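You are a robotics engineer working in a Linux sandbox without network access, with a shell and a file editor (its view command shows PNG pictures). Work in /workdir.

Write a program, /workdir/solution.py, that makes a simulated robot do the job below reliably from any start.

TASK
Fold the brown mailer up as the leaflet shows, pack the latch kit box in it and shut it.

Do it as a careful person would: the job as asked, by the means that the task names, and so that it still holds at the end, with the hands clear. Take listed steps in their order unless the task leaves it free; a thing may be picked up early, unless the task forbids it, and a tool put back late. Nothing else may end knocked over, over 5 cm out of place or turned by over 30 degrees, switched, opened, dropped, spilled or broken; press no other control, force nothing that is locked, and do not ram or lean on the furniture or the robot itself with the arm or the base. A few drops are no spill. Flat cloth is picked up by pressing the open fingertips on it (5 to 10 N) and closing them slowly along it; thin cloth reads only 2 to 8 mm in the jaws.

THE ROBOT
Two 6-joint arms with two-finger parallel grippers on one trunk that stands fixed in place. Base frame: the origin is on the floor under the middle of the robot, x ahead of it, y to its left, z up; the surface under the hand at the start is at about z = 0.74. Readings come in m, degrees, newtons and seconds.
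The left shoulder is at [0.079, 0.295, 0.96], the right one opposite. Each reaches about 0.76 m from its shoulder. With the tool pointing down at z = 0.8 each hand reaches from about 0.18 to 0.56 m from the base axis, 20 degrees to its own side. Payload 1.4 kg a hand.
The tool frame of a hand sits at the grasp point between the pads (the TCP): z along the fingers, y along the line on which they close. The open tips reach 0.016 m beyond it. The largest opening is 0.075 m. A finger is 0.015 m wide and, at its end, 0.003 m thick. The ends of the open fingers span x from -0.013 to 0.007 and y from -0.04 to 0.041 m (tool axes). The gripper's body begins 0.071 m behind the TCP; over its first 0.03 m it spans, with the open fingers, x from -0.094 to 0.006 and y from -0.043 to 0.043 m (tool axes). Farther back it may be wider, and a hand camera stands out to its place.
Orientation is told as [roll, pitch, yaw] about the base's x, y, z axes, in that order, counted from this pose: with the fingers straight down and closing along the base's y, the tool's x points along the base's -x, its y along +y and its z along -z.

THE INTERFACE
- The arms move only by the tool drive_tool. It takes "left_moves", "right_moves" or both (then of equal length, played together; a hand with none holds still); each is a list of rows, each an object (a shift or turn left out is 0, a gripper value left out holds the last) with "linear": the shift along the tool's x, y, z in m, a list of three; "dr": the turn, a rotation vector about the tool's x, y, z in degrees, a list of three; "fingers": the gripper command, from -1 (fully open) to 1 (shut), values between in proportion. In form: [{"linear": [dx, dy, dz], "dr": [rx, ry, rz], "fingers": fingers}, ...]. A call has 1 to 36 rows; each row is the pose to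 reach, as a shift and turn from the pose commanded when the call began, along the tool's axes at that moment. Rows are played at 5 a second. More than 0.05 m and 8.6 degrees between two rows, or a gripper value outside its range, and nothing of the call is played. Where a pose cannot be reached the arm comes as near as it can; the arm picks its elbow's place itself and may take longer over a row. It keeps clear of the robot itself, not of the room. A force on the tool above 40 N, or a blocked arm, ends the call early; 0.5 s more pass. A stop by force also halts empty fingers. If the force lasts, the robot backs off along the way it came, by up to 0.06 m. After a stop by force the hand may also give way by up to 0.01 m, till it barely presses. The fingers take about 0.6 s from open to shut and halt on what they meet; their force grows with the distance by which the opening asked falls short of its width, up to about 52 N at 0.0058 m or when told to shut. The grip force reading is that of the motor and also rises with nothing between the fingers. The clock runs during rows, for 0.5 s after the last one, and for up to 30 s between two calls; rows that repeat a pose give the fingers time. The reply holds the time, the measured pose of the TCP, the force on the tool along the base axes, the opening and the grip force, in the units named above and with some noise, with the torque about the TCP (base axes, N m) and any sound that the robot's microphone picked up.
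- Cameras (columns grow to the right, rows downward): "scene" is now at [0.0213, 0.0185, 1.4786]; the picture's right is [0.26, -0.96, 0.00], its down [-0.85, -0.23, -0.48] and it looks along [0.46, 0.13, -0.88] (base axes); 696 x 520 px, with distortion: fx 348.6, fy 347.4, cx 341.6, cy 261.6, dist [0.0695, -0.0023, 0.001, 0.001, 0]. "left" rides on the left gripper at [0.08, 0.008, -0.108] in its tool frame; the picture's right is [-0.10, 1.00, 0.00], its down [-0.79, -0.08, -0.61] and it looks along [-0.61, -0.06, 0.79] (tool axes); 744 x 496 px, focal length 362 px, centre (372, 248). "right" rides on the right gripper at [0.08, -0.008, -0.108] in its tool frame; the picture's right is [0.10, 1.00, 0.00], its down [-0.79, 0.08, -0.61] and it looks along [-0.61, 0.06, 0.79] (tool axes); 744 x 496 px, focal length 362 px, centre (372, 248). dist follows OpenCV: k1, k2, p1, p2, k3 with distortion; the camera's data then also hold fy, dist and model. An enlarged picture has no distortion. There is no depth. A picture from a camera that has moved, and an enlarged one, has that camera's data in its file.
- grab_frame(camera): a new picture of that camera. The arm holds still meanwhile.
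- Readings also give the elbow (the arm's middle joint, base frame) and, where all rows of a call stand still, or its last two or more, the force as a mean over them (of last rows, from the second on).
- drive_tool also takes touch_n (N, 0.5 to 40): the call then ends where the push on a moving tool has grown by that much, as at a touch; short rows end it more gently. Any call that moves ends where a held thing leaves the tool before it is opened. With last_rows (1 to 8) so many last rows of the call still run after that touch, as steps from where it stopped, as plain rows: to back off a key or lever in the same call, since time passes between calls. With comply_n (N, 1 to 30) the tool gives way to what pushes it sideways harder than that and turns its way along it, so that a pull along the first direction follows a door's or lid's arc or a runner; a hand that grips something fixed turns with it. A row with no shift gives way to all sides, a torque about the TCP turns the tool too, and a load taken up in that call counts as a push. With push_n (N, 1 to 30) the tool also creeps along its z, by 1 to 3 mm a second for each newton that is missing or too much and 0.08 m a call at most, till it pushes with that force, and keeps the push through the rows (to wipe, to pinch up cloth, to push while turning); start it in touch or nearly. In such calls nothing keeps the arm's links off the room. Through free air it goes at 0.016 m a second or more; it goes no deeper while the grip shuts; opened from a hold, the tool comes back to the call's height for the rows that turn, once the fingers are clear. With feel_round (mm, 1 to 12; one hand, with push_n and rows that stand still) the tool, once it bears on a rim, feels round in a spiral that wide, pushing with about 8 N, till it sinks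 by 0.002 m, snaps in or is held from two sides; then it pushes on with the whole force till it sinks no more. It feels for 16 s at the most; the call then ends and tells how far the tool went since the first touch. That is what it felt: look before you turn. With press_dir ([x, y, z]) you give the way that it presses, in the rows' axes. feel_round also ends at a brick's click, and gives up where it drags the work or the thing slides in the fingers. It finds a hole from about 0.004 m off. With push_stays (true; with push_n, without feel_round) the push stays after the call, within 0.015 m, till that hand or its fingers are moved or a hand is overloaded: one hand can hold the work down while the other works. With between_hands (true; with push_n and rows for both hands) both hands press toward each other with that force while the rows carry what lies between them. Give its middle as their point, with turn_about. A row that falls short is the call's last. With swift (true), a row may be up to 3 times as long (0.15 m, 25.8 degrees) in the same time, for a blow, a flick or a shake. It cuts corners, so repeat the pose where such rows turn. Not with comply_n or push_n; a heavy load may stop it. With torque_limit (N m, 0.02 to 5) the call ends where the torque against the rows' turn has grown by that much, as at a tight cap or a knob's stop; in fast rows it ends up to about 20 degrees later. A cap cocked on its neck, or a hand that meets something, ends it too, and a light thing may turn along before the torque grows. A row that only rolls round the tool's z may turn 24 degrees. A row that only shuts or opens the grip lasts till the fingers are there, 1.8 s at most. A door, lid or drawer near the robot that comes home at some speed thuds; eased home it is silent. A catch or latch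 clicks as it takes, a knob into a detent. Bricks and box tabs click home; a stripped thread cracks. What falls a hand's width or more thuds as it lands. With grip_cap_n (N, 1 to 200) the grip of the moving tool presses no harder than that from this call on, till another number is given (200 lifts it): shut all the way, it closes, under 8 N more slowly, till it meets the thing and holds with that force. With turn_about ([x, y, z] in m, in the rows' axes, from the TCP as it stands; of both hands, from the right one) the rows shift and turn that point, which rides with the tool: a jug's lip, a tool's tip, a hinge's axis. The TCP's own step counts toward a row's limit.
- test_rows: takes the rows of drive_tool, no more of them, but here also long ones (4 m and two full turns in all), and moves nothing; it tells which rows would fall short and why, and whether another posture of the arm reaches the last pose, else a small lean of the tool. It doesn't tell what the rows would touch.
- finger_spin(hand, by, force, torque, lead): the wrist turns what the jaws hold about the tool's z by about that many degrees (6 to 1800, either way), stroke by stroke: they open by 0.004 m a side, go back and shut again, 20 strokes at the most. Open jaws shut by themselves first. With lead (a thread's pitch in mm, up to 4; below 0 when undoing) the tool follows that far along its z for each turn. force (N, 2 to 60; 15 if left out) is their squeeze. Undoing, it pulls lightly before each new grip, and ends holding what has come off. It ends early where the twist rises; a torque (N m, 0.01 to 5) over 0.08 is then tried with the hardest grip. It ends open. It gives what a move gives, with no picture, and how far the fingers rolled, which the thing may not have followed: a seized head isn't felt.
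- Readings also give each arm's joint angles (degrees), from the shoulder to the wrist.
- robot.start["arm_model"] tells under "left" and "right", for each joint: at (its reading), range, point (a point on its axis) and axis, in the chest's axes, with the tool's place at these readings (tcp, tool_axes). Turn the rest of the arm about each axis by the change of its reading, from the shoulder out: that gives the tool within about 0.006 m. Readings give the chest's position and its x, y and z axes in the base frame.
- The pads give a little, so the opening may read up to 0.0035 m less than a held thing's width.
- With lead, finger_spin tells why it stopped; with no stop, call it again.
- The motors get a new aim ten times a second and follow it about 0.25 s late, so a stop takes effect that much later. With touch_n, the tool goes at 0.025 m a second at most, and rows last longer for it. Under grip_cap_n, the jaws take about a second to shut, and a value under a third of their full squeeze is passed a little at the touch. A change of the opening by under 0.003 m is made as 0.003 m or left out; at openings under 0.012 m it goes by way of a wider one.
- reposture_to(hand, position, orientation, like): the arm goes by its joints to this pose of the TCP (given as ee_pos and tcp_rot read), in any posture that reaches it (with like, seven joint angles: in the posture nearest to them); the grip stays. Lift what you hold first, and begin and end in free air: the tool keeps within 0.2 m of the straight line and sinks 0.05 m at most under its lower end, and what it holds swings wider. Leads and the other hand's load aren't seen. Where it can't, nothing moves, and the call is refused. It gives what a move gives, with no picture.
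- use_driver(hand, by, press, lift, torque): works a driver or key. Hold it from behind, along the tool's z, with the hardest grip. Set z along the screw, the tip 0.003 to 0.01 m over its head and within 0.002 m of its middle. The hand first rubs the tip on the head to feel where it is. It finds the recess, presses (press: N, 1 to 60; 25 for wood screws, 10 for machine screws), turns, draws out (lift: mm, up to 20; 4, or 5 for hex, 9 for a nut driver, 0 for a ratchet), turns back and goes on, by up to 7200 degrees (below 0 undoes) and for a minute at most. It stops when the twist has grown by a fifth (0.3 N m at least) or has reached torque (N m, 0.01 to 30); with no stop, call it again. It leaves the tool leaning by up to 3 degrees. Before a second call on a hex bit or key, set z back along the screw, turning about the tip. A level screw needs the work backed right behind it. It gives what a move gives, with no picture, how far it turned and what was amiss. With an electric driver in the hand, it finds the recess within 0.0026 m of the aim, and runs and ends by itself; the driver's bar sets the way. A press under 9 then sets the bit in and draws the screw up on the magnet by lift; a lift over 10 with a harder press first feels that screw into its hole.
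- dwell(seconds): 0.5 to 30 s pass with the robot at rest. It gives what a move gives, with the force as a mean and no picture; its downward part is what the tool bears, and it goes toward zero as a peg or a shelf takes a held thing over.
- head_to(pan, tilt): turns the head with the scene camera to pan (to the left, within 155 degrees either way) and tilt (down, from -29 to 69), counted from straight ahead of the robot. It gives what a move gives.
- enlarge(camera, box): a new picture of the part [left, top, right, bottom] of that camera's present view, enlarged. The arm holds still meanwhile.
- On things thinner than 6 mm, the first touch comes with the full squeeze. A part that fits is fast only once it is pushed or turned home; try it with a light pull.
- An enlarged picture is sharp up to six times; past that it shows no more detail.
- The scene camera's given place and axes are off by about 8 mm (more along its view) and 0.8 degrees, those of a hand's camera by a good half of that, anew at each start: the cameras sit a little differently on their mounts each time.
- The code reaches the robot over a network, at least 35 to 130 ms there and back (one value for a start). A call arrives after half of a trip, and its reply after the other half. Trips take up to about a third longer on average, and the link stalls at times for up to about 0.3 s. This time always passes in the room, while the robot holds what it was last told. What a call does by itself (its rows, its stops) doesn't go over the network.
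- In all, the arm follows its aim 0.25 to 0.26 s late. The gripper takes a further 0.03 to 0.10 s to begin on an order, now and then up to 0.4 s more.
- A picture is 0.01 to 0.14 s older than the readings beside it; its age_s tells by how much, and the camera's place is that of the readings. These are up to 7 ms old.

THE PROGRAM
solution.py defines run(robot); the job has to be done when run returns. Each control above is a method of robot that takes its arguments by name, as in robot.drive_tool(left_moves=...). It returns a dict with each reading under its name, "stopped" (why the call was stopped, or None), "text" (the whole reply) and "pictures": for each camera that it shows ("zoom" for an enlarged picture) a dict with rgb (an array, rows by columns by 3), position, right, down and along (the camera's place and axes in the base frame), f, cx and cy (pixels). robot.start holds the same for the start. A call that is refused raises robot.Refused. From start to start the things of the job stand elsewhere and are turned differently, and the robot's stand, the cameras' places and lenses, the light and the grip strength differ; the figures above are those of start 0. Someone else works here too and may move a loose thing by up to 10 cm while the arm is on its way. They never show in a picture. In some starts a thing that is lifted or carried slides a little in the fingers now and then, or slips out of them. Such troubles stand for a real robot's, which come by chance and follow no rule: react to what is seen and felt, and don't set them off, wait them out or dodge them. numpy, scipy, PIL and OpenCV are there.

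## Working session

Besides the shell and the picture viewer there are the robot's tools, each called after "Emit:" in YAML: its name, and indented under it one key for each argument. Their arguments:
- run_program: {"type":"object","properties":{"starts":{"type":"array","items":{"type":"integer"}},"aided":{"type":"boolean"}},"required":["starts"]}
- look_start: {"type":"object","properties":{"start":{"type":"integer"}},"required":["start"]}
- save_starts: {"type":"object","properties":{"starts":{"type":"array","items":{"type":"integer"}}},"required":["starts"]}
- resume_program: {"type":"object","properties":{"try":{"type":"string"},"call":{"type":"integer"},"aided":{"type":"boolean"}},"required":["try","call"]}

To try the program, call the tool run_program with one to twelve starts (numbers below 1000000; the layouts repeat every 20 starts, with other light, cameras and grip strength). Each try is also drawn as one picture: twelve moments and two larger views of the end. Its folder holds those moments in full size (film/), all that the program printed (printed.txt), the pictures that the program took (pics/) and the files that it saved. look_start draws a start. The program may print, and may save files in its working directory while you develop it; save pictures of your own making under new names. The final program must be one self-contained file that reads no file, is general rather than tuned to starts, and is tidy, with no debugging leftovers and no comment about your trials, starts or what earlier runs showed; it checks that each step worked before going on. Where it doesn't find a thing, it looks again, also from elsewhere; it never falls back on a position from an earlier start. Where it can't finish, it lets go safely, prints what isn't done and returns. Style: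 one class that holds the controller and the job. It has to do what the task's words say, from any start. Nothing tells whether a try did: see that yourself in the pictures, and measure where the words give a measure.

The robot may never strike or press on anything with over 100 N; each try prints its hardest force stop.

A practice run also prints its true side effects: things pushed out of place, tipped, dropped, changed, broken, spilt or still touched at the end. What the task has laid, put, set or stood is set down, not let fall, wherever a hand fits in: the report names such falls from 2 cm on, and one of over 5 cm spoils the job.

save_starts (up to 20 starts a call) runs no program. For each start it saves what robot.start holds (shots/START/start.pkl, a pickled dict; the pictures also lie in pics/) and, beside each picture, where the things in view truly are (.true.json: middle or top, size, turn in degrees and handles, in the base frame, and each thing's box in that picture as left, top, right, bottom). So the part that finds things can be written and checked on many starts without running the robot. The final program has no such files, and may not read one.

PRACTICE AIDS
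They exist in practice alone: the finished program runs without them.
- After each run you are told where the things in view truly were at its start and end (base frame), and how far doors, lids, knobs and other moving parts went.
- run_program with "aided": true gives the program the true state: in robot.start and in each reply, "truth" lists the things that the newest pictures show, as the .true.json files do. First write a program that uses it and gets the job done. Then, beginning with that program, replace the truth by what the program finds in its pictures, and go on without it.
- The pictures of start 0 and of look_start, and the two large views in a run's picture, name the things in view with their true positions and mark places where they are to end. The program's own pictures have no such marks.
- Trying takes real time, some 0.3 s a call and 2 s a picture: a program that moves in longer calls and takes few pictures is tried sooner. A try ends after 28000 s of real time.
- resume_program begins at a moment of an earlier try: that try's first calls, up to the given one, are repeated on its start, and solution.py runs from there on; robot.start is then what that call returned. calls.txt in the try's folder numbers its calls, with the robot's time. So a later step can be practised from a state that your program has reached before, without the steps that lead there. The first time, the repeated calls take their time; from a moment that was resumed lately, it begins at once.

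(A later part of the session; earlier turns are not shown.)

```bash
cd /workdir; cat src/00_base.py
```

```text
"""Fold a roll-end mailer, pack the latch kit box in it and shut it.

Lengths in the mailer's frame are in mm: u runs to the right along the hinge of the lid, v from
the front wall to the back wall, w up from the table. The base frame is in metres. A hand's pose
is that of the point between its fingertips.
"""
from types import SimpleNamespace

import cv2
import numpy as np
from scipy.optimize import least_squares
from scipy.spatial.transform import Rotation

HANDS = ("left", "right")
SIDE = {"left": -1, "right": 1}
TABLE = 0.74
CARD = 2.8
KIT = (104.0, 50.0, 28.0)
ROW_TIME = 0.2

# The arm: its six joints among the seven readings, the fingertips in the tool frame, and how far
# friction keeps each joint behind its command.
JOINTS = [0, 1, 3, 4, 5, 6]
TOOL_DOWN = np.diag([-1.0, 1.0, -1.0])
TIP = np.array([0.007, 0.0, 0.014])
LAG = np.radians([0.25, 0.75, 0.65, 0.5, 0.45, 0.4])
STIFFNESS = np.array([80.0, 80.0, 80.0, 10.0, 10.0, 10.0])
# What lies between the motors and the links: give under weight (rad per N m) and play (rad).
GIVE = np.array([0.0, 0.76, 0.47, 5.3, 5.8, 0.0]) * 1e-3
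PLAY_BY_MOTION = np.array([3.3, 1.1, 0.5, 0.5, 1.15, 1.1]) * 1e-3
PLAY_BY_WEIGHT = np.array([0.0, 0.0, 0.0, 2.0, 2.0, 0.0]) * 1e-3
# An arm's own errors, as mean and spread: six joint zeros, the shift and the tilt of its foot,
# the fingers' place across the tool, and the turn of the hand camera.
ERROR_MEAN = np.array([0, 5, 2.5, 0, 0, 0, 0, 0, -0.7, 0, 0, -1.1, 0, 0, 0]) * 1e-3
ERROR_SPREAD = np.array([20, 6, 7, 25, 25, 40, 15, 15, 1.5, 3, 20, 0.8, 6, 6, 6]) * 1e-3

# The right half of the flat blank's outline.
HALF_BLANK = np.array([
    (0, -110.5), (5.5, -112.2), (9.5, -116.3), (11, -121.8), (90, -121.8), (90, -120.3),
    (119, -118.3), (144, -104.5), (144, -66), (140, -62), (156.3, -60.6), (156.3, -56.5),
    (223.5, -53.5), (223.5, 53.5), (156.3, 56.5), (156.3, 60.6), (140, 62), (144, 66),
    (144, 104.5), (119, 118.3), (90, 120.3), (82, 124), (91, 125.5), (100, 131), (109, 139),
    (118, 149), (127, 160), (135.5, 173), (135.5, 212), (82.2, 230.5), (82.2, 236.5),
    (77.3, 236.5), (77.3, 270), (75.5, 279), (70.5, 286.7), (63, 291.7), (54, 293.5), (0, 293.5)])
BLANK = np.vstack([HALF_BLANK, (HALF_BLANK * [-1, 1])[-2:0:-1]])
SLOTS = [np.array([(84.3, 18.6), (84.3, 43.2), (88.7, 43.2), (88.7, 18.6)])[::a * b] * [a, b]
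         for a in (1, -1) for b in (1, -1)]

# The panels of the right half: the panel each hangs on, and its crease's place and direction.
HINGES = {
    "front": (None, (0, -59), (-1, 0)), "back": (None, (0, 59), (1, 0)),
    "lid": ("back", (0, 121.9), (1, 0)), "tuck": ("lid", (0, 236.5), (1, 0)),
    "front_ear": ("front", (90, 0), (0, -1)), "back_ear": ("back", (90, 0), (0, -1)),
    "outer": (None, (93.2, 0), (0, -1)), "top": ("outer", (156.3, 0), (0, -1)),
    "inner": ("top", (163.1, 0), (0, -1)), "wing": ("lid", (82.2, 0), (0, -1))}


class Unfinished(Exception):
    """A step of the job could not be done."""


def unit(v):
    v = np.asarray(v, float)
    return v / np.linalg.norm(v)


def cross(a, b):
    return np.stack([a[..., 1] * b[..., 2] - a[..., 2] * b[..., 1],
                     a[..., 2] * b[..., 0] - a[..., 0] * b[..., 2],
                     a[..., 0] * b[..., 1] - a[..., 1] * b[..., 0]], -1)


def turn(vector):
    return cv2.Rodrigues(np.asarray(vector, float))[0]


def turn_vector(rotation):
    return Rotation.from_matrix(rotation).as_rotvec()


def read_pose(reply, hand):
    rotation = Rotation.from_euler("xyz", reply[hand + "_tcp_rot"], degrees=True).as_matrix()
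    return np.array(reply[hand + "_ee_pos"]), rotation @ TOOL_DOWN


def read_arm(start, hand):
    model, chest = start["arm_model"][hand], np.array(start["chest position"])
    axes = np.array(model["axis"])[JOINTS]
    at = np.radians(model["at"])[JOINTS]
    return SimpleNamespace(
        at=at, limits=np.radians(model["range"])[JOINTS],
        points=np.array(model["point"])[JOINTS] + chest,
        axes=axes / np.linalg.norm(axes, axis=1)[:, None], tcp=np.array(model["tcp"]) + chest,
        tool=Rotation.from_matrix(np.array(model["tool_axes"]).T).as_matrix(),
        error=ERROR_MEAN.copy(), aim=at.copy(), way=np.zeros(6), trim=np.zeros(6),
        command=read_pose(start, hand), opening=0.075, force=np.zeros(6))


def chain(arm, q):
    """The TCP, the tool's axes, and each joint's point and axis, as the motors read them."""
    rotation, shift = np.eye(3), np.zeros(3)
    points, axes = np.empty((6, 3)), np.empty((6, 3))
    for i in range(6):
        points[i], axes[i] = rotation @ arm.points[i] + shift, rotation @ arm.axes[i]
        rotation = rotation @ turn(arm.axes[i] * (q[i] - arm.at[i]))
        shift = points[i] - rotation @ arm.points[i]
    return rotation @ arm.tcp + shift, rotation @ arm.tool, points, axes


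def error_terms(arm, q, way):
    """The fingertips' pose as read, its Jacobian, and its error: a known part, and one column
    for each of the arm's own errors."""
    tcp, tool, points, axes = chain(arm, q)
    tip = tcp + tool @ TIP
    jacobian = np.vstack([cross(axes, tip - points).T, axes.T])
    masses = np.array([0.0, 1.47, 0.98, 0.47, 0.4, 0.7])[:, None]
    centres = np.array([points[0], (points[1] + points[2]) / 2, (points[2] + points[3]) / 2,
                        (points[3] + points[5]) / 2, points[5], tcp + tool @ [-0.04, 0, -0.09]])
    levers = (np.cumsum((masses * centres)[::-1], 0)[::-1]
              - np.cumsum(masses[::-1], 0)[::-1] * points)
    weight = 9.81 * (axes[:, 1] * levers[:, 0] - axes[:, 0] * levers[:, 1])
    known = jacobian @ (GIVE * weight + PLAY_BY_WEIGHT * np.tanh(weight / 0.1)
                        - PLAY_BY_MOTION * way)
    known[:3] += (0.0004 * tool[:, 2] - 0.0011 * np.array([axes[1, 1], -axes[1, 0], 0.0])
                  - 0.002 * (points[3] - points[1]))
    columns = np.zeros((6, 12))
    columns[:, :6] = jacobian
    columns[:3, 6:9] = np.eye(3)
    columns[:3, 9:11] = cross(np.eye(3)[:2], tip - points[0]).T
    columns[3:5, 9:11] = np.eye(2)
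    columns[:3, 11] = tool[:, 0]
    return tip, tool, jacobian, known, columns


def true_pose(arm, q, way):
    tip, tool, jacobian, known, columns = error_terms(arm, q, way)
    error = known + columns @ arm.error[:12]
    return tip + error[:3], turn(error[3:]) @ tool, jacobian


def solve_joints(arm, tip, tool, q, way=0.0, as_read=False):
    """Joint readings near q for a pose, and by how much (m) they miss it. The tool's turn
    yields before its place."""
    q = q.copy()
    scale = np.array([1, 1, 1, 0.05, 0.05, 0.05])
    for _ in range(40):
        if as_read:
            at, axes, points, joint_axes = chain(arm, q)
            jacobian = np.vstack([cross(joint_axes, at - points).T, joint_axes.T])
        else:
            at, axes, jacobian = true_pose(arm, q, way)
        miss = np.r_[tip - at, turn_vector(tool @ axes.T)] * scale
        jacobian = jacobian * scale[:, None]
        pull = jacobian.T @ miss
        margin = 0.0 if as_read else 0.03
        low, high = arm.limits[:, 0] + margin, arm.limits[:, 1] - margin
        jacobian[:, ((q <= low) & (pull < 0)) | ((q >= high) & (pull > 0))] = 0
        step = np.linalg.solve(jacobian.T @ jacobian + 1e-6 * np.eye(6), jacobian.T @ miss)
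        largest = np.abs(step).max()
        q = np.clip(q + step * min(1.0, 0.4 / max(largest, 1e-9)), low, high)
        if largest < 2e-4:
            break
    return q, float(np.linalg.norm(miss))


def goal(place, axes, opening=0.0, force=(0, 0, 0), torque=(0, 0, 0)):
    """Where a hand is to be, how far open (mm), and how it is to push (N) and twist (N m) there."""
    return np.array(place, float), axes, opening, np.array([*force, *torque], float)


def tool_axes(along, camera):
    """The tool frame with its fingers pointing `along` and its camera on the side `camera`."""
    z = unit(along)
    x = unit(camera - (camera @ z) * z)
    return np.column_stack([x, cross(z, x), z])


def leaning(toward, tilt, camera):
    """The tool frame whose fingers lean by `tilt` toward one bearing, with the camera at another
    (degrees from the u axis)."""
    toward, tilt, camera = np.radians([toward, tilt, camera])
    return (turn(tilt * np.array([np.sin(toward), -np.cos(toward), 0]))
            @ tool_axes([0, 0, -1], np.array([np.cos(camera), np.sin(camera), 0])))


def pad(place, axes, opening, force=(0, 0, 0), facing=1):
    """The goal that puts the tip of one pad at `place`: the one facing along the tool's y, or
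    (facing -1) against it."""
    return goal(place + facing * axes[:, 1] * opening / 2, axes, opening, force)


def poke(place, normal, axes, force=(0, 0, 0)):
    """The goal in which the shut fingers' end, coming along `normal`, meets a face at `place`."""
    middle = place - normal * (np.abs(normal @ axes) @ [5.5, 3.0, 0.0])
    return goal(middle + axes @ [5.5, 0, -1], axes, 0, force)


def folded(panel, angles):
    """The turn and the shift that take a panel from the flat blank to where it is folded."""
    if panel is None:
        return np.eye(3), np.zeros(3)
    parent, place, direction = HINGES[panel]
    rotation, shift = folded(parent, angles)
    own = turn(np.radians(angles.get(panel, 0.0)) * np.array([*direction, 0.0]))
    pivot = np.array([*place, CARD / 2])
    return rotation @ own, shift + rotation @ (pivot - own @ pivot)


def on_panel(panel, place, **angles):
    rotation, shift = folded(panel, angles)
    return rotation @ place + shift


def to_base(frame, points):
    """Points of a frame (x, y, yaw) on the table, given in mm, in the base frame."""
    return np.asarray(points, float) @ turn([0, 0, frame[2]]).T / 1000 + [*frame[:2], TABLE]


def to_frame(frame, points):
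    return (np.asarray(points, float) - [*frame[:2], TABLE]) @ turn([0, 0, frame[2]]) * 1000


def lifted(outline, w):
    outline = np.asarray(outline, float)
    return np.concatenate([outline, np.full(outline.shape[:-1] + (1,), float(w))], -1)


def moved(picture, correction):
    """The picture with its camera shifted and turned by `correction`."""
    rotation = turn(correction[3:6])
    return {**picture, "position": picture["position"] + correction[:3],
            **{key: rotation @ picture[key] for key in ("right", "down", "along")}}


def project(picture, points):
    offset = points - picture["position"]
    depth = np.maximum(offset @ picture["along"], 1e-3)
    x, y = offset @ picture["right"] / depth, offset @ picture["down"] / depth
    if "dist" in picture:
        k1, k2, p1, p2, k3 = picture["dist"]
        r = np.minimum(x * x + y * y, 4.0)
        gain = 1 + r * (k1 + r * (k2 + r * k3))
        x, y = (x * gain + 2 * p1 * x * y + p2 * (r + 2 * x * x),
                y * gain + p1 * (r + 2 * y * y) + 2 * p2 * x * y)
    return np.stack([picture["cx"] + picture["f"] * x,
                     picture["cy"] + picture.get("fy", picture["f"]) * y], -1)


def sample(image, pixels):
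    pixels = pixels.astype(np.float32)
    return cv2.remap(image, pixels[..., 0], pixels[..., 1], cv2.INTER_LINEAR,
                     borderMode=cv2.BORDER_REPLICATE)


def warmth(rgb):
    """High on brown card, low on the bench and on the robot."""
    smooth = cv2.GaussianBlur(rgb.astype(np.float32), (0, 0), 0.7)
    return smooth[..., 0] - 0.5 * (smooth[..., 1] + smooth[..., 2])


def blank_edges():
    """Points along the blank's plain edges, with their outward normals."""
    points, normals = [], []
    for outline in [BLANK] + SLOTS:
        for a, b in zip(outline, np.roll(outline, -1, 0)):
            count = int(np.linalg.norm(b - a) / 4)
            for k in range(count if count > 1 else 0):
                u, v = a + (b - a) * (k + 0.5) / count
                at_tab = abs(u) > 222 and 17 < abs(v) < 45
                at_cut = (135 < abs(u) < 150 and 58 < abs(v) < 64
                          or 80 < abs(u) < 100 and 118 < v < 132)
                if not (at_tab or at_cut):
                    points.append((u, v, CARD))
                    normals.append(unit([b[1] - a[1], a[0] - b[0], 0]))
    return np.array(points), np.array(normals)


def match_edges(picture, image, points, normals, reach, hidden=None):
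    """Where, within `reach` pixels of each edge point, the image falls off most steeply outward.
    Gives the points that found an edge, with the edge's pixel and normal."""
    at = project(picture, points)
    along = project(picture, points + 0.001 * cross(normals, np.array([0.0, 0, 1]))) - at
    out = along[:, ::-1] * [1, -1] / np.maximum(np.linalg.norm(along, axis=1), 1e-9)[:, None]
    out *= np.sign(np.sum(out * (project(picture, points + 0.001 * normals) - at), 1))[:, None]
    seen = np.all((at > 4) & (at < np.array(image.shape[::-1]) - 5), 1)
    if hidden is not None:
        seen[seen] = ~hidden[at[seen, 1].astype(int), at[seen, 0].astype(int)]
    index = np.flatnonzero(seen)
    if len(index) < 20:
        return index[:0], at[:0], out[:0]
    at, out = at[index], out[index]
    steps = np.arange(-reach - 3, reach + 3.01, 0.5)
    profile = sample(image, at[:, None] + out[:, None] * steps[:, None])
    fall, steps = profile[:, :-4] - profile[:, 4:], steps[2:-2]
    best = (fall * (1 - 0.4 * (steps / (reach + 3)) ** 2))[:, 1:-1].argmax(1) + 1
    before, peak, after = (fall[np.arange(len(at)), best + k] for k in (-1, 0, 1))
    fine = np.clip(0.5 * (before - after) / np.minimum(before - 2 * peak + after, -1e-6), -1, 1)
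    good = peak > max(3.0, 0.3 * np.percentile(peak, 75))
    return index[good], (at + out * (steps[best] + 0.5 * fine)[:, None])[good], out[good]


def fit_blank(picture, frame, spread, reaches, hidden=None):
    """Fit the flat blank's outline to a picture by correcting the camera (6 values) and the
    blank's frame (3 values), each by about its `spread`."""
    image, x, spread = warmth(picture["rgb"]), np.zeros(9), np.array(spread)
    points, normals = blank_edges()
    for reach in reaches:
        now = frame + x[6:]
        index, pixels, out = match_edges(moved(picture, x), image, to_base(now, points),
                                         normals @ turn([0, 0, now[2]]).T, reach, hidden)
        if len(index) < 50:
            return None

        def misses(y):
            at = project(moved(picture, y * spread), to_base(frame + (y * spread)[6:], points[index]))
            return np.r_[np.sum((at - pixels) * out, 1), 0.5 * y]

        fit = least_squares(misses, x / spread, loss="cauchy", f_scale=max(0.5, reach / 5),
                            x_scale="jac", max_nfev=15)
        x = fit.x * spread
    close = np.abs(fit.fun[:-9]) < 1.2
    slope = fit.jac[:-9, :6] / spread[:6]
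    return SimpleNamespace(camera=x[:6], frame=frame + x[6:], share=close.mean(),
                           count=int(close.sum()), information=slope.T @ slope)


def search_blank(picture):
    """The frame of the flat blank anywhere on the table, roughly, and how well it matches."""
    cell, half = 0.005, 64
    x, y = np.meshgrid(np.arange(-0.2, 1.05, cell), np.arange(-0.7, 0.9, cell))
    rgb = cv2.GaussianBlur(picture["rgb"].astype(np.float32), (0, 0), 1.0)
    tint = np.clip((rgb[..., 0] - rgb[..., 2]) / (rgb.sum(2) + 60), -0.05, 0.2)
    plan = sample(tint, project(picture, np.stack([x, y, np.full_like(x, TABLE)], -1)))
    best = (-1.0, None)
    for yaw in np.radians(np.arange(-180, 180, 4)):
        shape = np.zeros((2 * half + 1, 2 * half + 1), np.uint8)
        corners = to_base((0, 0, yaw), lifted(BLANK, 0))[:, :2] / cell + half
        cv2.fillPoly(shape, [np.round(corners * 16).astype(np.int32)], 1, shift=4)
        ring = cv2.dilate(shape, np.ones((7, 7), np.uint8)) - shape
        rim = shape - cv2.erode(shape, np.ones((7, 7), np.uint8))
        kernel = (0.5 * rim / rim.sum() + 0.5 * shape / shape.sum() - ring / ring.sum())
        score = cv2.matchTemplate(plan, kernel.astype(np.float32), cv2.TM_CCORR)
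        row, column = np.unravel_index(score.argmax(), score.shape)
        if score[row, column] > best[0]:
            at = (row + half, column + half)
            best = (float(score[row, column]), np.array([x[at], y[at], yaw]))
    return best[1], best[0]


def gripper_mask(hand):
    """Where a hand's own open gripper may stand in its camera's picture."""
    outline = np.array([(270, 180), (310, 190), (310, 380), (440, 380), (440, 330), (450, 170),
                        (505, 170), (565, 260), (744, 370), (744, 496), (75, 496), (80, 385),
                        (210, 255)])
    if hand == "right":
        outline = outline * [-1, 1] + [744, 0]
    return cv2.fillPoly(np.zeros((496, 744), np.uint8), [outline.astype(np.int32)], 1) > 0


def find_fingertips(pictures, tool):
    """The middle of the open fingertips, as the first picture's camera is said to see it."""
    left, top, zoom = 200, 150, 4
    grey = np.percentile([p["rgb"][top:top + 120, left:left + 350].mean(2) for p in pictures], 75, 0)
    grey = cv2.resize(grey.astype(np.float32), None, fx=zoom, fy=zoom, interpolation=cv2.INTER_CUBIC)
    picture, rays = pictures[0], []
    for start in (0, 175 * zoom):
        part = grey[:, start:start + 175 * zoom]
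        level = (np.percentile(part[-60:], 12) + np.median(part[:100])) / 2
        labels = cv2.connectedComponents((part < level).astype(np.uint8))[1]
        if not labels[-1].any():
            return None
        rows, columns = np.nonzero(labels == np.bincount(labels[-1][labels[-1] > 0]).argmax())
        end = (rows > rows.min() + 3) & (rows <= rows.min() + 8)
        x = left + (start + columns[end].mean() + 0.5) / zoom - 0.5
        y = top + (rows.min() + 0.5) / zoom - 0.5
        rays.append(picture["along"] + (picture["right"] * (x - picture["cx"])
                                        + picture["down"] * (y - picture["cy"])) / picture["f"])
    span = np.column_stack([-rays[0], rays[1]])
    depths = np.linalg.lstsq(span, 0.078 * tool[:, 1], rcond=None)[0]
    if np.linalg.norm(span @ depths - 0.078 * tool[:, 1]) > 0.002:
        return None
    return picture["position"] + (depths[0] * rays[0] + depths[1] * rays[1]) / 2
```

```bash
cd /workdir; cat src/20_control.py
```

```text
class MailerJob:
    """The controller of the two arms, and the job."""

    def __init__(self, robot):
        self.robot = robot
        self.reply = robot.start
        self.arms = {hand: read_arm(robot.start, hand) for hand in HANDS}
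        self.scene = robot.start["pictures"]["scene"]
        self.scene_error = np.zeros(6)
        self.frame = None

    # ---- Moving ----

    def joints(self, hand):
        rough = np.radians(self.reply[hand + "_joint angles"])[JOINTS]
        return solve_joints(self.arms[hand], *read_pose(self.reply, hand), rough, as_read=True)[0]

    def where(self, hand):
        """Where the fingertips are, in the mailer's frame as that hand counts it."""
        arm = self.arms[hand]
        tip = true_pose(arm, self.joints(hand), arm.way)[0]
        return to_frame(self.frame, tip) * [SIDE[hand], 1, 1]

    def in_base(self, hand, target):
        """A goal in the base frame. For the left hand, goals are mirrored: u runs to the left."""
        place, axes, opening, force = target
        mirror = np.array([SIDE[hand], 1, 1])
        basis = turn([0, 0, self.frame[2]]) * mirror
        return (to_base(self.frame, place * mirror), basis @ axes * [1, SIDE[hand], 1],
                opening / 1000, np.r_[basis @ force[:3], SIDE[hand] * basis @ force[3:]])

    def play(self, plans, **options):
        """Play rows of (joint aims, opening, force). Each joint is led by its lag and by what
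        the force bends it. Tells whether all rows were played."""
        count = max(len(plan) for plan in plans.values())
        size = int(np.ceil(count / np.ceil(count / 36)))
        for first in range(0, count, size):
            moves = {}
            for hand, plan in plans.items():
                arm, rows = self.arms[hand], []
                origin, axes = arm.command
                for k in range(first, min(first + size, count)):
                    q, arm.opening, arm.force = plan[min(k, len(plan) - 1)]
                    arm.way = np.clip(arm.way + (q - arm.aim) / 0.002, -1, 1)
                    arm.aim = q
                    lead = LAG * arm.way + arm.trim
                    if arm.force.any():
                        lead = lead + arm.force @ error_terms(arm, q, 0.0)[2] / STIFFNESS
                    arm.command = chain(arm, q + lead)[:2]
                    rows.append({"linear": (axes.T @ (arm.command[0] - origin)).tolist(),
                                 "dr": np.degrees(turn_vector(axes.T @ arm.command[1])).tolist(),
                                 "fingers": float(np.clip(1 - arm.opening / 0.0375, -1, 1))})
                moves[hand + "_moves"] = rows
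            self.reply = self.robot.drive_tool(**moves, **options)
            if self.reply["stopped"] or "out of reach" in self.reply["text"]:
                for hand in plans:
                    arm = self.arms[hand]
                    arm.aim, arm.command = self.joints(hand), read_pose(self.reply, hand)
                    arm.way, arm.trim, arm.force = np.zeros(6), np.zeros(6), np.zeros(6)
                return False
        return True

    def move(self, speed=80.0, **goals):
        """Move hands in straight lines through goals (place, axes, opening) of the mailer's
        frame, at `speed` mm a second. Two hands reach their goals in step."""
        options = {key: goals.pop(key) for key in list(goals) if key not in HANDS}
        plans = {hand: [] for hand in goals}
        state = {hand: (*true_pose(self.arms[hand], self.arms[hand].aim, 0.0)[:2],
                        self.arms[hand].opening, self.arms[hand].force) for hand in goals}
        for k in range(max(len(way) for way in goals.values())):
            ends, count = {}, 1
            for hand, way in goals.items():
                ends[hand] = self.in_base(hand, way[min(k, len(way) - 1)])
                gap = np.linalg.norm(ends[hand][0] - state[hand][0]) * 1000
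                angle = np.linalg.norm(turn_vector(ends[hand][1] @ state[hand][1].T))
                count = max(count, gap / (speed * ROW_TIME), np.degrees(angle) / 6,
                            abs(ends[hand][2] - state[hand][2]) / 0.02,
                            np.linalg.norm(ends[hand][3] - state[hand][3]) / 2)
            count = int(np.ceil(count - 0.01))
            for hand, plan in plans.items():
                arm, (p0, r0, o0, f0), (p1, r1, o1, f1) = self.arms[hand], state[hand], ends[hand]
                spin = turn_vector(r1 @ r0.T)
                for share in np.arange(1, count + 1) / count:
                    q, miss = solve_joints(arm, p0 + share * (p1 - p0), turn(share * spin) @ r0,
                                           plan[-1][0] if plan else arm.aim, arm.way * 0)
                    if miss > 0.02:
                        raise Unfinished(f"the {hand} arm does not reach its place")
                    plan.append((q, o0 + share * (o1 - o0), f0 + share * (f1 - f0)))
            state = ends
        return self.play(plans, **options)

    def swing(self, **goals):
        """Move arms by their joints to (joint aims, opening in mm)."""
        count = 1
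        for hand, (q, _) in goals.items():
            arm = self.arms[hand]
            poses = [chain(arm, arm.aim + (q - arm.aim) * k / 10)[:2] for k in range(11)]
            for (p0, r0), (p1, r1) in zip(poses, poses[1:]):
                count = max(count, 10 * np.linalg.norm(p1 - p0) / 0.036,
                            10 * np.degrees(np.linalg.norm(turn_vector(r1 @ r0.T))) / 6.5)
        count = int(np.ceil(count))
        return self.play({hand: [(self.arms[hand].aim + (q - self.arms[hand].aim) * k / count,
                                  opening / 1000, np.zeros(6)) for k in range(1, count + 1)]
                          for hand, (q, opening) in goals.items()})

    def reach(self, **goals):
        """Swing hands through free air to one goal each."""
        postures = {}
        for hand, target in goals.items():
            arm = self.arms[hand]
            q, miss = solve_joints(arm, *self.in_base(hand, target)[:2], arm.at)
            if miss > 0.02:
                raise Unfinished(f"the {hand} arm does not reach its place")
            postures[hand] = (q, target[2])
        return self.swing(**postures)

    def park(self, *hands, opening=0.0):
        """Take hands to their own sides, out of the scene camera's view of the work."""
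        goals = {}
        for hand in hands:
            arm = self.arms[hand]
            tip = np.array([0.24, -0.44 * SIDE[hand], 0.95])
            goals[hand] = (solve_joints(arm, tip, TOOL_DOWN, arm.at)[0], opening)
        self.swing(**goals)

    # ---- Looking ----

    def look(self, points, margin=12):
        """An enlarged, corrected picture of the scene round some points of the base frame."""
        pixels = project(moved(self.scene, self.scene_error), points)
        low, high = pixels.min(0) - margin, pixels.max(0) + margin
        size = np.array([4, 3]) * max(29, *((high - low) / [4, 3]))
        size = np.minimum(size, [692, 519])
        corner = np.clip((low + high - size) / 2, 0, [696, 520] - size)
        box = [int(v) for v in (*corner, *(corner + size))]
        picture = self.robot.enlarge(camera="scene", box=box)["pictures"]["zoom"]
        return moved(picture, self.scene_error)

    def find_blank(self):
        """Find the flat blank, and correct the scene camera by its known shape."""
        for pan, tilt in (None, None), (10, 60), (35, 55), (-20, 55):
            if pan is not None:
                self.reply = self.robot.head_to(pan=pan, tilt=tilt)
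            self.scene = self.robot.grab_frame(camera="scene")["pictures"]["scene"]
            self.scene_error = np.zeros(6)
            frame, _ = search_blank(self.scene)
            picture = self.look(to_base(frame, lifted(BLANK, 0)))
            fit = fit_blank(picture, frame, [0.008] * 3 + [0.012] * 3 + [0.05, 0.05, 0.2],
                            (24, 16, 8, 4, 3))
            if fit and fit.share > 0.7 and fit.count > 200:
                self.frame, self.scene_error = fit.frame, fit.camera
                return
        raise Unfinished("the flat mailer was not found")

    def view_postures(self, hand):
        """Varied postures in which a hand's camera sees the blank."""
        arm, postures = self.arms[hand], []
        centre = to_base(self.frame, (25 * SIDE[hand], 35, 0))
        outward = unit((centre - arm.points[0]) * [1, 1, 0])
        for roll, lean, side in ((-75, 20, 0), (-40, 35, -25), (0, 10, 0), (0, 40, 0),
                                 (40, 30, 25), (75, 20, 0), (100, 35, -15)):
            for extra in range(0, 45, 5):
                along = (turn(outward * np.radians(side * SIDE[hand]))
                         @ (outward * np.tan(np.radians(lean + extra)) - [0, 0, 1]))
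                tool = tool_axes(along, -outward) @ turn([0, 0, np.radians(roll * SIDE[hand])])
                sight = tool @ unit([-0.38, 0, 0.92])
                tip = centre - 0.31 * sight - tool @ ([0.08, 0, -0.108] - TIP)
                q, miss = solve_joints(arm, tip, tool, arm.at)
                if miss < 0.001 and tip[2] > TABLE + 0.07 and tip[0] > 0.2:
                    postures.append(q)
                    break
        return postures

    def calibrate(self, hand):
        """Learn an arm's errors from its camera's views of the flat blank."""
        arm, views = self.arms[hand], []
        for q in self.view_postures(hand):
            self.swing(**{hand: (q, 75.0)})
            self.reply = self.robot.dwell(seconds=0.5)
            picture = self.robot.grab_frame(camera=hand)["pictures"][hand]
            fit = fit_blank(picture, self.frame, [0.03] * 3 + [0.1] * 3 + [1e-6] * 3,
                            (40, 30, 20, 12, 6, 3, 3), gripper_mask(hand))
            views.append((picture, fit, self.joints(hand), arm.way.copy()))
        tcp, tool = chain(arm, views[0][2])[:2]
        seen = find_fingertips([view[0] for view in views], tool)
        views = [view for view in views if view[1] and view[1].share > 0.75]
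        if seen is None or len(views) < 4:
            return False
        seen, equations = tool.T @ (seen - tcp), []
        for picture, fit, q, way in views:
            tip, tool, _, known, columns = error_terms(arm, q, way)
            lever = tip + tool @ (seen - TIP) - picture["position"]
            found = picture["position"] + fit.camera[:3] + turn(fit.camera[3:]) @ lever
            carry = np.eye(6)
            carry[:3, 3:] = -cross(np.eye(3), lever)
            doubt = (0.25 * carry @ np.linalg.inv(fit.information) @ carry.T
                     + np.diag([0.0004] * 3 + [0.0015] * 3) ** 2)
            equations.append((np.hstack([columns, np.vstack([np.zeros((3, 3)), tool])]),
                              np.r_[found - tip, fit.camera[3:]] - known, np.linalg.inv(doubt)))
        trust = np.ones(len(equations))
        for _ in range(5):
            normal, right = np.diag(ERROR_SPREAD ** -2.0), ERROR_MEAN / ERROR_SPREAD ** 2
            for share, (a, b, weight) in zip(trust, equations):
                normal, right = normal + share * a.T @ weight @ a, right + share * a.T @ weight @ b
            error = np.linalg.solve(normal, right)
            trust = [1 / (1 + (a @ error - b) @ weight @ (a @ error - b) / 20)
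                     for a, b, weight in equations]
        misses = [np.linalg.norm((a @ error - b)[:3]) for a, b, _ in equations]
        self.note("calibration", hand, np.round(np.array(misses) * 1000, 1), np.round(seen * 1000, 1))
        arm.error = error
        return np.median(misses) < 0.002
```

```bash
cd /workdir; cat src/30_prepare.py src/40_fold.py src/90_dev.py; cat exp/e1.py; cat mk.sh
```

```text
    # ---- Making room ----

    def find_kit(self):
        """The kit box's frame, from a wide picture and a close one."""
        area = [(x, y, TABLE) for x in (0.2, 0.75) for y in (-0.5, 0.4)]
        frame = fit_kit(self.look(np.array(area)))
        if frame is not None:
            frame = fit_kit(self.look(kit_corners(frame), 25), frame[:2])
        if frame is not None:
            frame[2] = (frame[2] + 4.1) % np.pi - 4.1
        return frame

    def over_kit(self, frame, height, opening):
        """The right hand's goal above a kit box at `frame`, its jaws across the short side."""
        place = to_frame(self.frame, to_base(frame, (0, 0, height)))
        axes = leaning(0, 0, np.degrees(frame[2] - self.frame[2]))
        return goal(place + axes[:, 0] * 7, axes, opening)

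    def clear_kit(self):
        kit, spot = self.find_kit(), np.array([0.55, -0.23, -2.1])
        self.reach(right=self.over_kit(kit, 100, 75))
        self.move(right=[self.over_kit(kit, 8, 75)])
        self.move(right=[self.over_kit(kit, 8, 0)], grip_cap_n=30)
        self.move(right=[self.over_kit(kit, 40, 0), self.over_kit(spot, 40, 0),
                         self.over_kit(spot, 14, 0)])
        self.move(20, right=[self.over_kit(spot, 8, 0)])
        self.move(right=[self.over_kit(spot, 8, 75), self.over_kit(spot, 100, 75)], grip_cap_n=200)

    def drag(self, target):
        """Slide the flat blank toward a frame under two fingertips, which slip a little."""
        start, self.frame = self.frame, target
        axes = leaning(180, 25, 0)

        def spot(hand, share, w, press=0.0, pull=0.0):
            ends = [to_frame(target, to_base(start + k * (target - start), (135 * SIDE[hand], 20, w)))
                    * [SIDE[hand], 1, 1] for k in (share, share + 0.1)]
            return goal(ends[0], axes, 0, pull * unit(ends[1] - ends[0]) - [0, 0, press])

        self.move(150, **{hand: [spot(hand, 0, 12)] for hand in HANDS})
        self.move(30, **{hand: [spot(hand, 0, 3), spot(hand, 0, 3, 6)] for hand in HANDS})
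        self.move(60, **{hand: [spot(hand, k, 3, 6, 2.5) for k in (0.1, 0.4, 0.8, 1.15)]
                         + [spot(hand, 1.15, 3), spot(hand, 1.15, 60)] for hand in HANDS})

    def square_up(self):
        target = np.array([0.36, 0.03, -np.pi / 2])
        self.reach(**{hand: goal((135, 20, 90), leaning(180, 25, 0)) for hand in HANDS})
        for _ in range(6):
            off = self.frame - target
            self.note("off", off * [1000, 1000, 57.3])
            if abs(off[0]) < 0.006 and abs(off[1]) < 0.015 and abs(off[2]) < 0.045:
                break
            self.drag(target)
            picture = self.look(to_base(target, lifted(BLANK, 0)), 30)
            fit = fit_blank(picture, search_blank(picture)[0], [1e-6] * 6 + [0.05, 0.05, 0.2],
                            (24, 16, 8, 4, 3))
            self.frame = fit.frame


    # ---- Folding ----

    def hold(self, hand, u, v, force, opening):
        """Pin the card to the table with two fingertips, so that it cannot turn either."""
        axes = leaning(180, 45, 0)
        self.move(150, **{hand: [goal((u + 30, v, 100), axes, opening), goal((u, v, 12), axes, opening)]})
        self.move(30, **{hand: [goal((u, v, 3.5), axes, opening),
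                                goal((u, v, 3.5), axes, opening, (0, 0, -force))]})
        self.held = (u, v, opening)

    def release(self, hand):
        axes, (u, v, opening) = leaning(180, 45, 0), self.held
        self.move(40, **{hand: [goal((u, v, 3.5), axes, opening), goal((u, v, 15), axes, opening)]})
        self.move(150, **{hand: [goal((u + 30, v, 100), axes, opening)]})

    def prise(self, hand, panel, edge, camera, lean, times):
        """Crease a flat panel with one hand, so that it keeps a gap: one fingertip pins the card
        behind the crease, the other pad squeezes the panel's edge and is swung up."""
        _, crease, direction = HINGES[panel]
        hinge = np.array([*direction, 0.0])
        outward = cross(np.array([0, 0, 1.0]), hinge)
        span = min((np.array([*edge, 0]) - [*crease, 0]) @ outward + 9, 70.5)
        pin = np.array([*edge, CARD]) - span * outward

        def at(angle, press, gap, rise=0.0, share=1.0):
            end = on_panel(panel, (*edge, 0), **{panel: angle}) + max(gap, 0) * outward
            axes = tool_axes(cross(end - pin, hinge), hinge * camera) @ turn([0, -np.radians(lean), 0])
            middle = (pin + end) / 2
            twist = cross(pin - middle, np.array([0, 0, -press / 1000])) * share
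            return goal(middle - axes[:, 2] + [0, 0, rise], axes, span + gap, (0, 0, -press),
                        twist + 0.1 * min(angle / 13, 1) * hinge)

        self.reach(**{hand: at(0, 0, 4.5, 80)})
        for _ in range(times):
            self.move(150, **{hand: [at(0, 0, 4.5, 40), at(0, 0, 4.5, 8)]})
            self.move(20, **{hand: [at(0, 0, 4.5), at(0, 20, 4.5, share=0.3)]})
            self.move(**{hand: [at(0, 22, -12, share=0.6)] * 3}, grip_cap_n=12)
            self.move(**{hand: [at(angle, 22, -12) for angle in range(6, 37, 6)]})
            self.note(f"prise {self.reply[hand + '_opening'] * 1000:.1f}")
            place, axes = at(36, 0, 4.5)[:2]
            self.move(60, **{hand: [at(36, 6, 4.5), goal(place, axes, 75),
                                    goal(place + [0, 0, 40], axes, 75)]}, grip_cap_n=200)

    def sweep(self, hand, path, angles, limit=2.0):
        """Push a panel round its crease. `path` gives the hand's goal and the panel's axes at
        an angle; the push is adapted to how far the soft wrist stays behind."""
        extra = np.zeros(3)
        for first, last in zip(angles, angles[1:]):
            goals = []
            for angle in np.linspace(first, last, 3)[1:]:
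                target, axes = path(angle)
                goals.append(goal(*target[:3], target[3][:3] + axes @ extra))
            self.move(50, **{hand: goals})
            extra = np.clip(extra + 0.1 * axes.T @ (target[0] - self.where(hand)), -limit, limit)
            self.note(f"{last} {axes.T @ (target[0] - self.where(hand))}")

    def raise_front(self, hand, other):
        axes = turn([np.radians(12), 0, 0]) @ leaning(180, 15, 0)

        def at(angle, push=1.0):
            slope = np.radians(max(78, angle))
            face = folded("front", {"front": angle})[0]
            place = (on_panel("front", (65, -121.8, 0), front=angle)
                     + 12 * np.array([0, np.cos(slope), -np.sin(slope)]))
            force = push * face @ [0, np.interp(angle, (20, 70), (3.5, 0)), 3.5]
            return pad(place, axes, 40, force, facing=-1), face

        self.prise(hand, "front", (55, -121.8), -1, 0, 2)
        self.locate()
        start = at(20)[0][0]
        self.move(150, **{hand: [goal(start + [0, -8, 50], axes, 40)]})
        self.reach(**{other: goal((70, 36, 100), leaning(180, 45, 0))})
        self.hold(other, 40, 34, 17, 36)
        self.move(**{hand: [goal(start + [0, -8, 0], axes, 40)]})
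        self.move(20, **{hand: [goal(start, axes, 40, (0, 3, 0))]})
        self.note("in")
        self.sweep(hand, at, [20, 30, 45, 60, 75, 90, 105, 120, 130, 138, 144])
        self.reply = self.robot.dwell(seconds=15)
        self.note("!over")
        self.move(60, **{hand: [at(b, (b - 70) / 70)[0] for b in range(120, 69, -10)]})
        self.move(**{hand: [goal(at(70)[0][0] + [0, -5, 60], axes, 40)]})
        self.release(other)
        self.note("!front")

    def raise_back(self, hand, other):
        def at(angle, push=1.0):
            angles = {"back": angle, "lid": 6 * push}
            face = folded("lid", angles)[0]
            axes = leaning(172, np.interp(angle, (10, 20, 75, 120), (74, 78, 78, 66)), -95)
            return poke(on_panel("lid", (72, 194, 0), **angles), face[:, 2], axes, 1.8 * push * face[:, 2]), face

        def low(u, w, tilt=60, force=(0, 0, 0)):
            return poke(np.array([u, 194, w]), np.zeros(3), leaning(172, tilt, -95), force)

        self.prise(hand, "wing", (135.5, 184), 1, 25, 2)
        self.locate()
        self.move(150, **{hand: [low(160, 60)]})
        self.reach(**{other: goal((55, 0, 100), leaning(180, 45, 0), 40)})
        self.hold(other, 25, 0, 15, 40)
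        self.move(**{hand: [low(146, 6)]})
        self.move(25, **{hand: [low(123, 4.5), low(105, 10, 64, (-1, 0, 1))]})
        self.note("in")
        self.move(25, **{hand: [low(88, 18, 69, (-1.5, 0, 1.5)), at(10)[0]]})
        self.note("!in")
        self.sweep(hand, at, [10, 20, 30, 45, 60, 75])
        self.note("!up")
        self.move(60, **{hand: [at(b, (b - 30) / 45)[0] for b in range(66, 29, -9)]})
        self.release(other)
        self.hold(other, 165, 0, 20, 70)
        self.note("!held")
        self.move(60, **{hand: [at(b, (b - 30) / 45)[0] for b in range(39, 76, 9)]})
        self.sweep(hand, at, [75, 90, 105, 120, 130, 138, 144])
        self.reply = self.robot.dwell(seconds=15)
        self.note("!over")
        self.move(80, **{hand: [at(b, (b - 75) / 65)[0] for b in range(135, 74, -10)]})
        place, axes = at(75, 0)[0][:2]
        self.move(**{hand: [goal(place + [100, 5, 10], axes)]})
        self.release(other)
        self.note("!back")

    def fold_ear(self, hand, wall):
        ear = wall + "_ear"
        v, first, last = {"back": (77, (190, 58, -80), (135, 55, -120)),
                          "front": (-77, (175, 62, -90), (160, 55, -110))}[wall]

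        def at(angle, push=1.0):
            angles = {wall: 82 + 6 * push * np.cos(np.radians(angle)), ear: angle}
            face = folded(ear, angles)[0]
            axes = leaning(*(np.array(first) + np.subtract(last, first) * max(angle, 0) / 142))
            place = on_panel(ear, (130, v, 0), **angles)
            return poke(place, face[:, 2], axes, 1.5 * push * face[:, 2]), face

        place, axes = at(-12, 0)[0][:2]
        self.move(150, **{hand: [goal(place + [60, 0, 50], axes), goal(place + [25, 0, 5], axes)]})
        self.move(**{hand: [goal(place, axes)]})
        self.sweep(hand, at, [-12, 15, 45, 75, 100, 120, 135, 144], 1.5)
        self.reply = self.robot.dwell(seconds=15)
        self.note("!" + ear)
        self.move(80, **{hand: [at(b, max(b - 80, 0) / 60)[0] for b in range(130, 59, -10)]})
        place, axes = at(60, 0)[0][:2]
        self.move(150, **{hand: [goal(place + [45, 0, 30], axes)]})

    def fold_ears(self, hand, other):
        self.reach(**{other: goal((195, 0, 100), leaning(180, 45, 0), 70),
                      hand: goal((200, 60, 90), leaning(190, 58, -80))})
        self.hold(other, 165, 0, 20, 70)
        for wall in "back", "front":
            self.fold_ear(hand, wall)
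        self.release(other)
        self.note("!ears")
    def note(self, *a):
        print(*a)

import pickle, os, time, glob
from PIL import Image
np.set_printoptions(precision=1, suppress=True, linewidth=200)
SHORT={'front wall':'F','back wall':'B','lid':'lid','tuck flap':'tuck','left front ear':'eLF','right front ear':'eRF','left back ear':'eLB','right back ear':'eRB','left outer wall':'oL','right outer wall':'oR','left wall top':'tL','right wall top':'tR','left inner wall':'iL','right inner wall':'iR','left lid wing':'wL','right lid wing':'wR'}
class Halt(Exception): pass
class Counting:
    def __init__(s, robot, n=0): s.r, s.n, s.start, s.Refused, s.truth = robot, n, robot.start, robot.Refused, {}
    def __getattr__(s, k):
        f = getattr(s.r, k)
        def g(**kw):
            s.n += 1
            r = f(**kw)
            for t in r.get('truth', []) or []: s.truth[t['name']] = t
            if r.get('stopped'): print('   STOPPED call', s.n, r['stopped'][:90], [l for l in r['text'].split('\n') if 'stop' in l and 'stopped in' not in l]); s.stops = s.__dict__.get('stops', 0) + 1
            for key in r:
                if any(w in key for w in ('sound', 'short', 'heard', 'micro', 'clear', 'reach')): print('   call', s.n, key, ':', str(r[key])[:200])
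            return r
        return g
class Dev(MailerJob):
    def save(self, name):
        pickle.dump((self.robot.n, {k: v for k, v in self.__dict__.items() if k not in ('robot','shots')}), open(f'cp_{name}.pkl', 'wb'))
        print('CHECKPOINT', name, 'call', self.robot.n, 't', self.reply['clock'])
    def load(self, path):
        self.robot.n, d = pickle.load(open('/workdir/runs/' + path, 'rb')); self.__dict__.update(d)
        for a in self.arms.values(): a.force = np.r_[a.__dict__.get('force', []), np.zeros(6)][:6]
    def note(self, tag, *a):
        if self.robot.__dict__.get('stops') and not self.__dict__.get('lenient'): self.snap('stop ' + tag); raise Halt
        if a: print(tag, *a)
        elif tag[0] == '!': self.snap(tag[1:])
        else: self.ang(tag)
    def true_frame(self):
        a = self.angles(); P = []; Q = []
        for n, t in self.robot.truth.items():
            k = SHORT.get(n[13:])
            if k is None: continue
            s = 'L' if 'L' in k else 'R'; A = dict(front=a.get('F'), back=a.get('B'), lid=a.get('lid'), tuck=a.get('tuck'), front_ear=a.get(f'e{s}F'), back_ear=a.get(f'e{s}B'), outer=a.get('o' + s), top=a.get('t' + s), inner=a.get('i' + s), wing=a.get('w' + s))
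            p, c = {'F': ('front', (0, -90.5)), 'B': ('back', (0, 90.5)), 'lid': ('lid', (0, 179)), 'tuck': ('tuck', (0, 265)), 'eF': ('front_ear', (116.5, -89)), 'eB': ('back_ear', (116.5, 89)), 'o': ('outer', (125, 0)), 't': ('top', (160.1, 0)), 'i': ('inner', (194.1, 0)), 'w': ('wing', (105.5, 177.5))}[k.replace('L', '').replace('R', '')]
            x = p
            while x and A[x] is not None: x = HINGES[x][0]
            if x or p in ('lid', 'tuck', 'wing'): continue
            P.append(on_panel(p, (*c, 1.4), **{k: v or 0 for k, v in A.items()}) * [-1 if s == 'L' else 1, 1, 1]); Q.append(t['centre'])
        P.append((0, 0, 1.4)); Q.append(self.robot.truth['brown mailer']['centre'])
        return least_squares(lambda x: (to_base(x, P) - Q)[:, :2].ravel() * 1000, self.frame).x + [-.0018, .0062, -.0044]
    def locate(self):
        self.robot.truth = {}; self.look(to_base(self.frame, [(u, v, w) for u in (-230, 230) for v in (-125, 200) for w in (0, 120)]), 0)
        self.frame = self.true_frame()
        print('  located', self.frame*[1000,1000,57.3])
    def changed(self, h):
        L = self.__dict__.setdefault('_last', {}); p = np.r_[self.where(h), self.reply[h + '_ft_force']]
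        if h in L and np.abs(L[h] - p).max() < 3: return False
        L[h] = p; return True
    def angles(self):
        return {SHORT.get(n[13:], n[13:]): t['now'] for n, t in self.robot.truth.items() if 'now' in t}
    def snap(self, tag, box=None, cam=None):
        self.robot.truth = {}
        if cam: pic = self.robot.grab_frame(camera=cam)['pictures'][cam]
        else:
            box = box or ((-230, 230), (-125, 200), (0, 120))
            pic = self.look(to_base(self.frame, [(u, v, w) for u in box[0] for v in box[1] for w in box[2]]), 0)
        self.__dict__.setdefault('shots', []).append((tag, pic, self.frame.copy(), dict(self.robot.truth), {h: (self.joints(h), self.arms[h].opening) for h in HANDS}))
        pickle.dump(self.shots, open('shots.pkl', 'wb'))
        self.ang(tag)
        return pic
    def ang(self, tag):
        m = self.robot.truth.get('brown mailer'); a = self.angles(); f = m and self.true_frame()
        print(f'[{tag}]', ' '.join(f'{k}={a[k]:.{int(abs(a[k])<10)}f}' for k in sorted(a) if abs(a[k]) > 1.5), '|', m and '%.0f %.0f y%.1f' % (*to_frame(self.frame, [*f[:2], 0])[:2], np.degrees(f[2] - self.frame[2])) + (' UP%.0f t%.0f' % ((m['centre'][2] - .7415) * 1000, m['tilt']) if m['tilt'] > .9 else ''),
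              '|', *['%s:%.0f %.0f %.0f F(%.0f %.0f %.0f)' % (h[0], *self.where(h), *(np.array(self.reply[h + "_ft_force"]) @ turn([0,0,self.frame[2]])*[SIDE[h],1,1])) for h in HANDS if self.where(h)[2] < 190 and self.changed(h)])
def run(robot):
    if 'scene' in robot.start.get('pictures', {}) and 'arm_model' in robot.start: job = Dev(Counting(robot))
    else: job = Dev.__new__(Dev); job.robot = Counting(robot)
    try: experiment(job)
    except Halt: pass
G=goal; O=leaning
def experiment(j):
    j.load('044_start0/cp_back.pkl')
    j.fold_ears('right','left')
    j.locate()
    j.fold_ears('left','right')
    j.park(*HANDS); j.locate()
    j.save('ears')
#!/bin/bash
# build a development solution.py: mk.sh exp/<file>.py
cd /workdir; cat src/[0-8]*.py src/90_dev.py $1 > solution.py; python3 -c "import ast;ast.parse(open('solution.py').read())"
```

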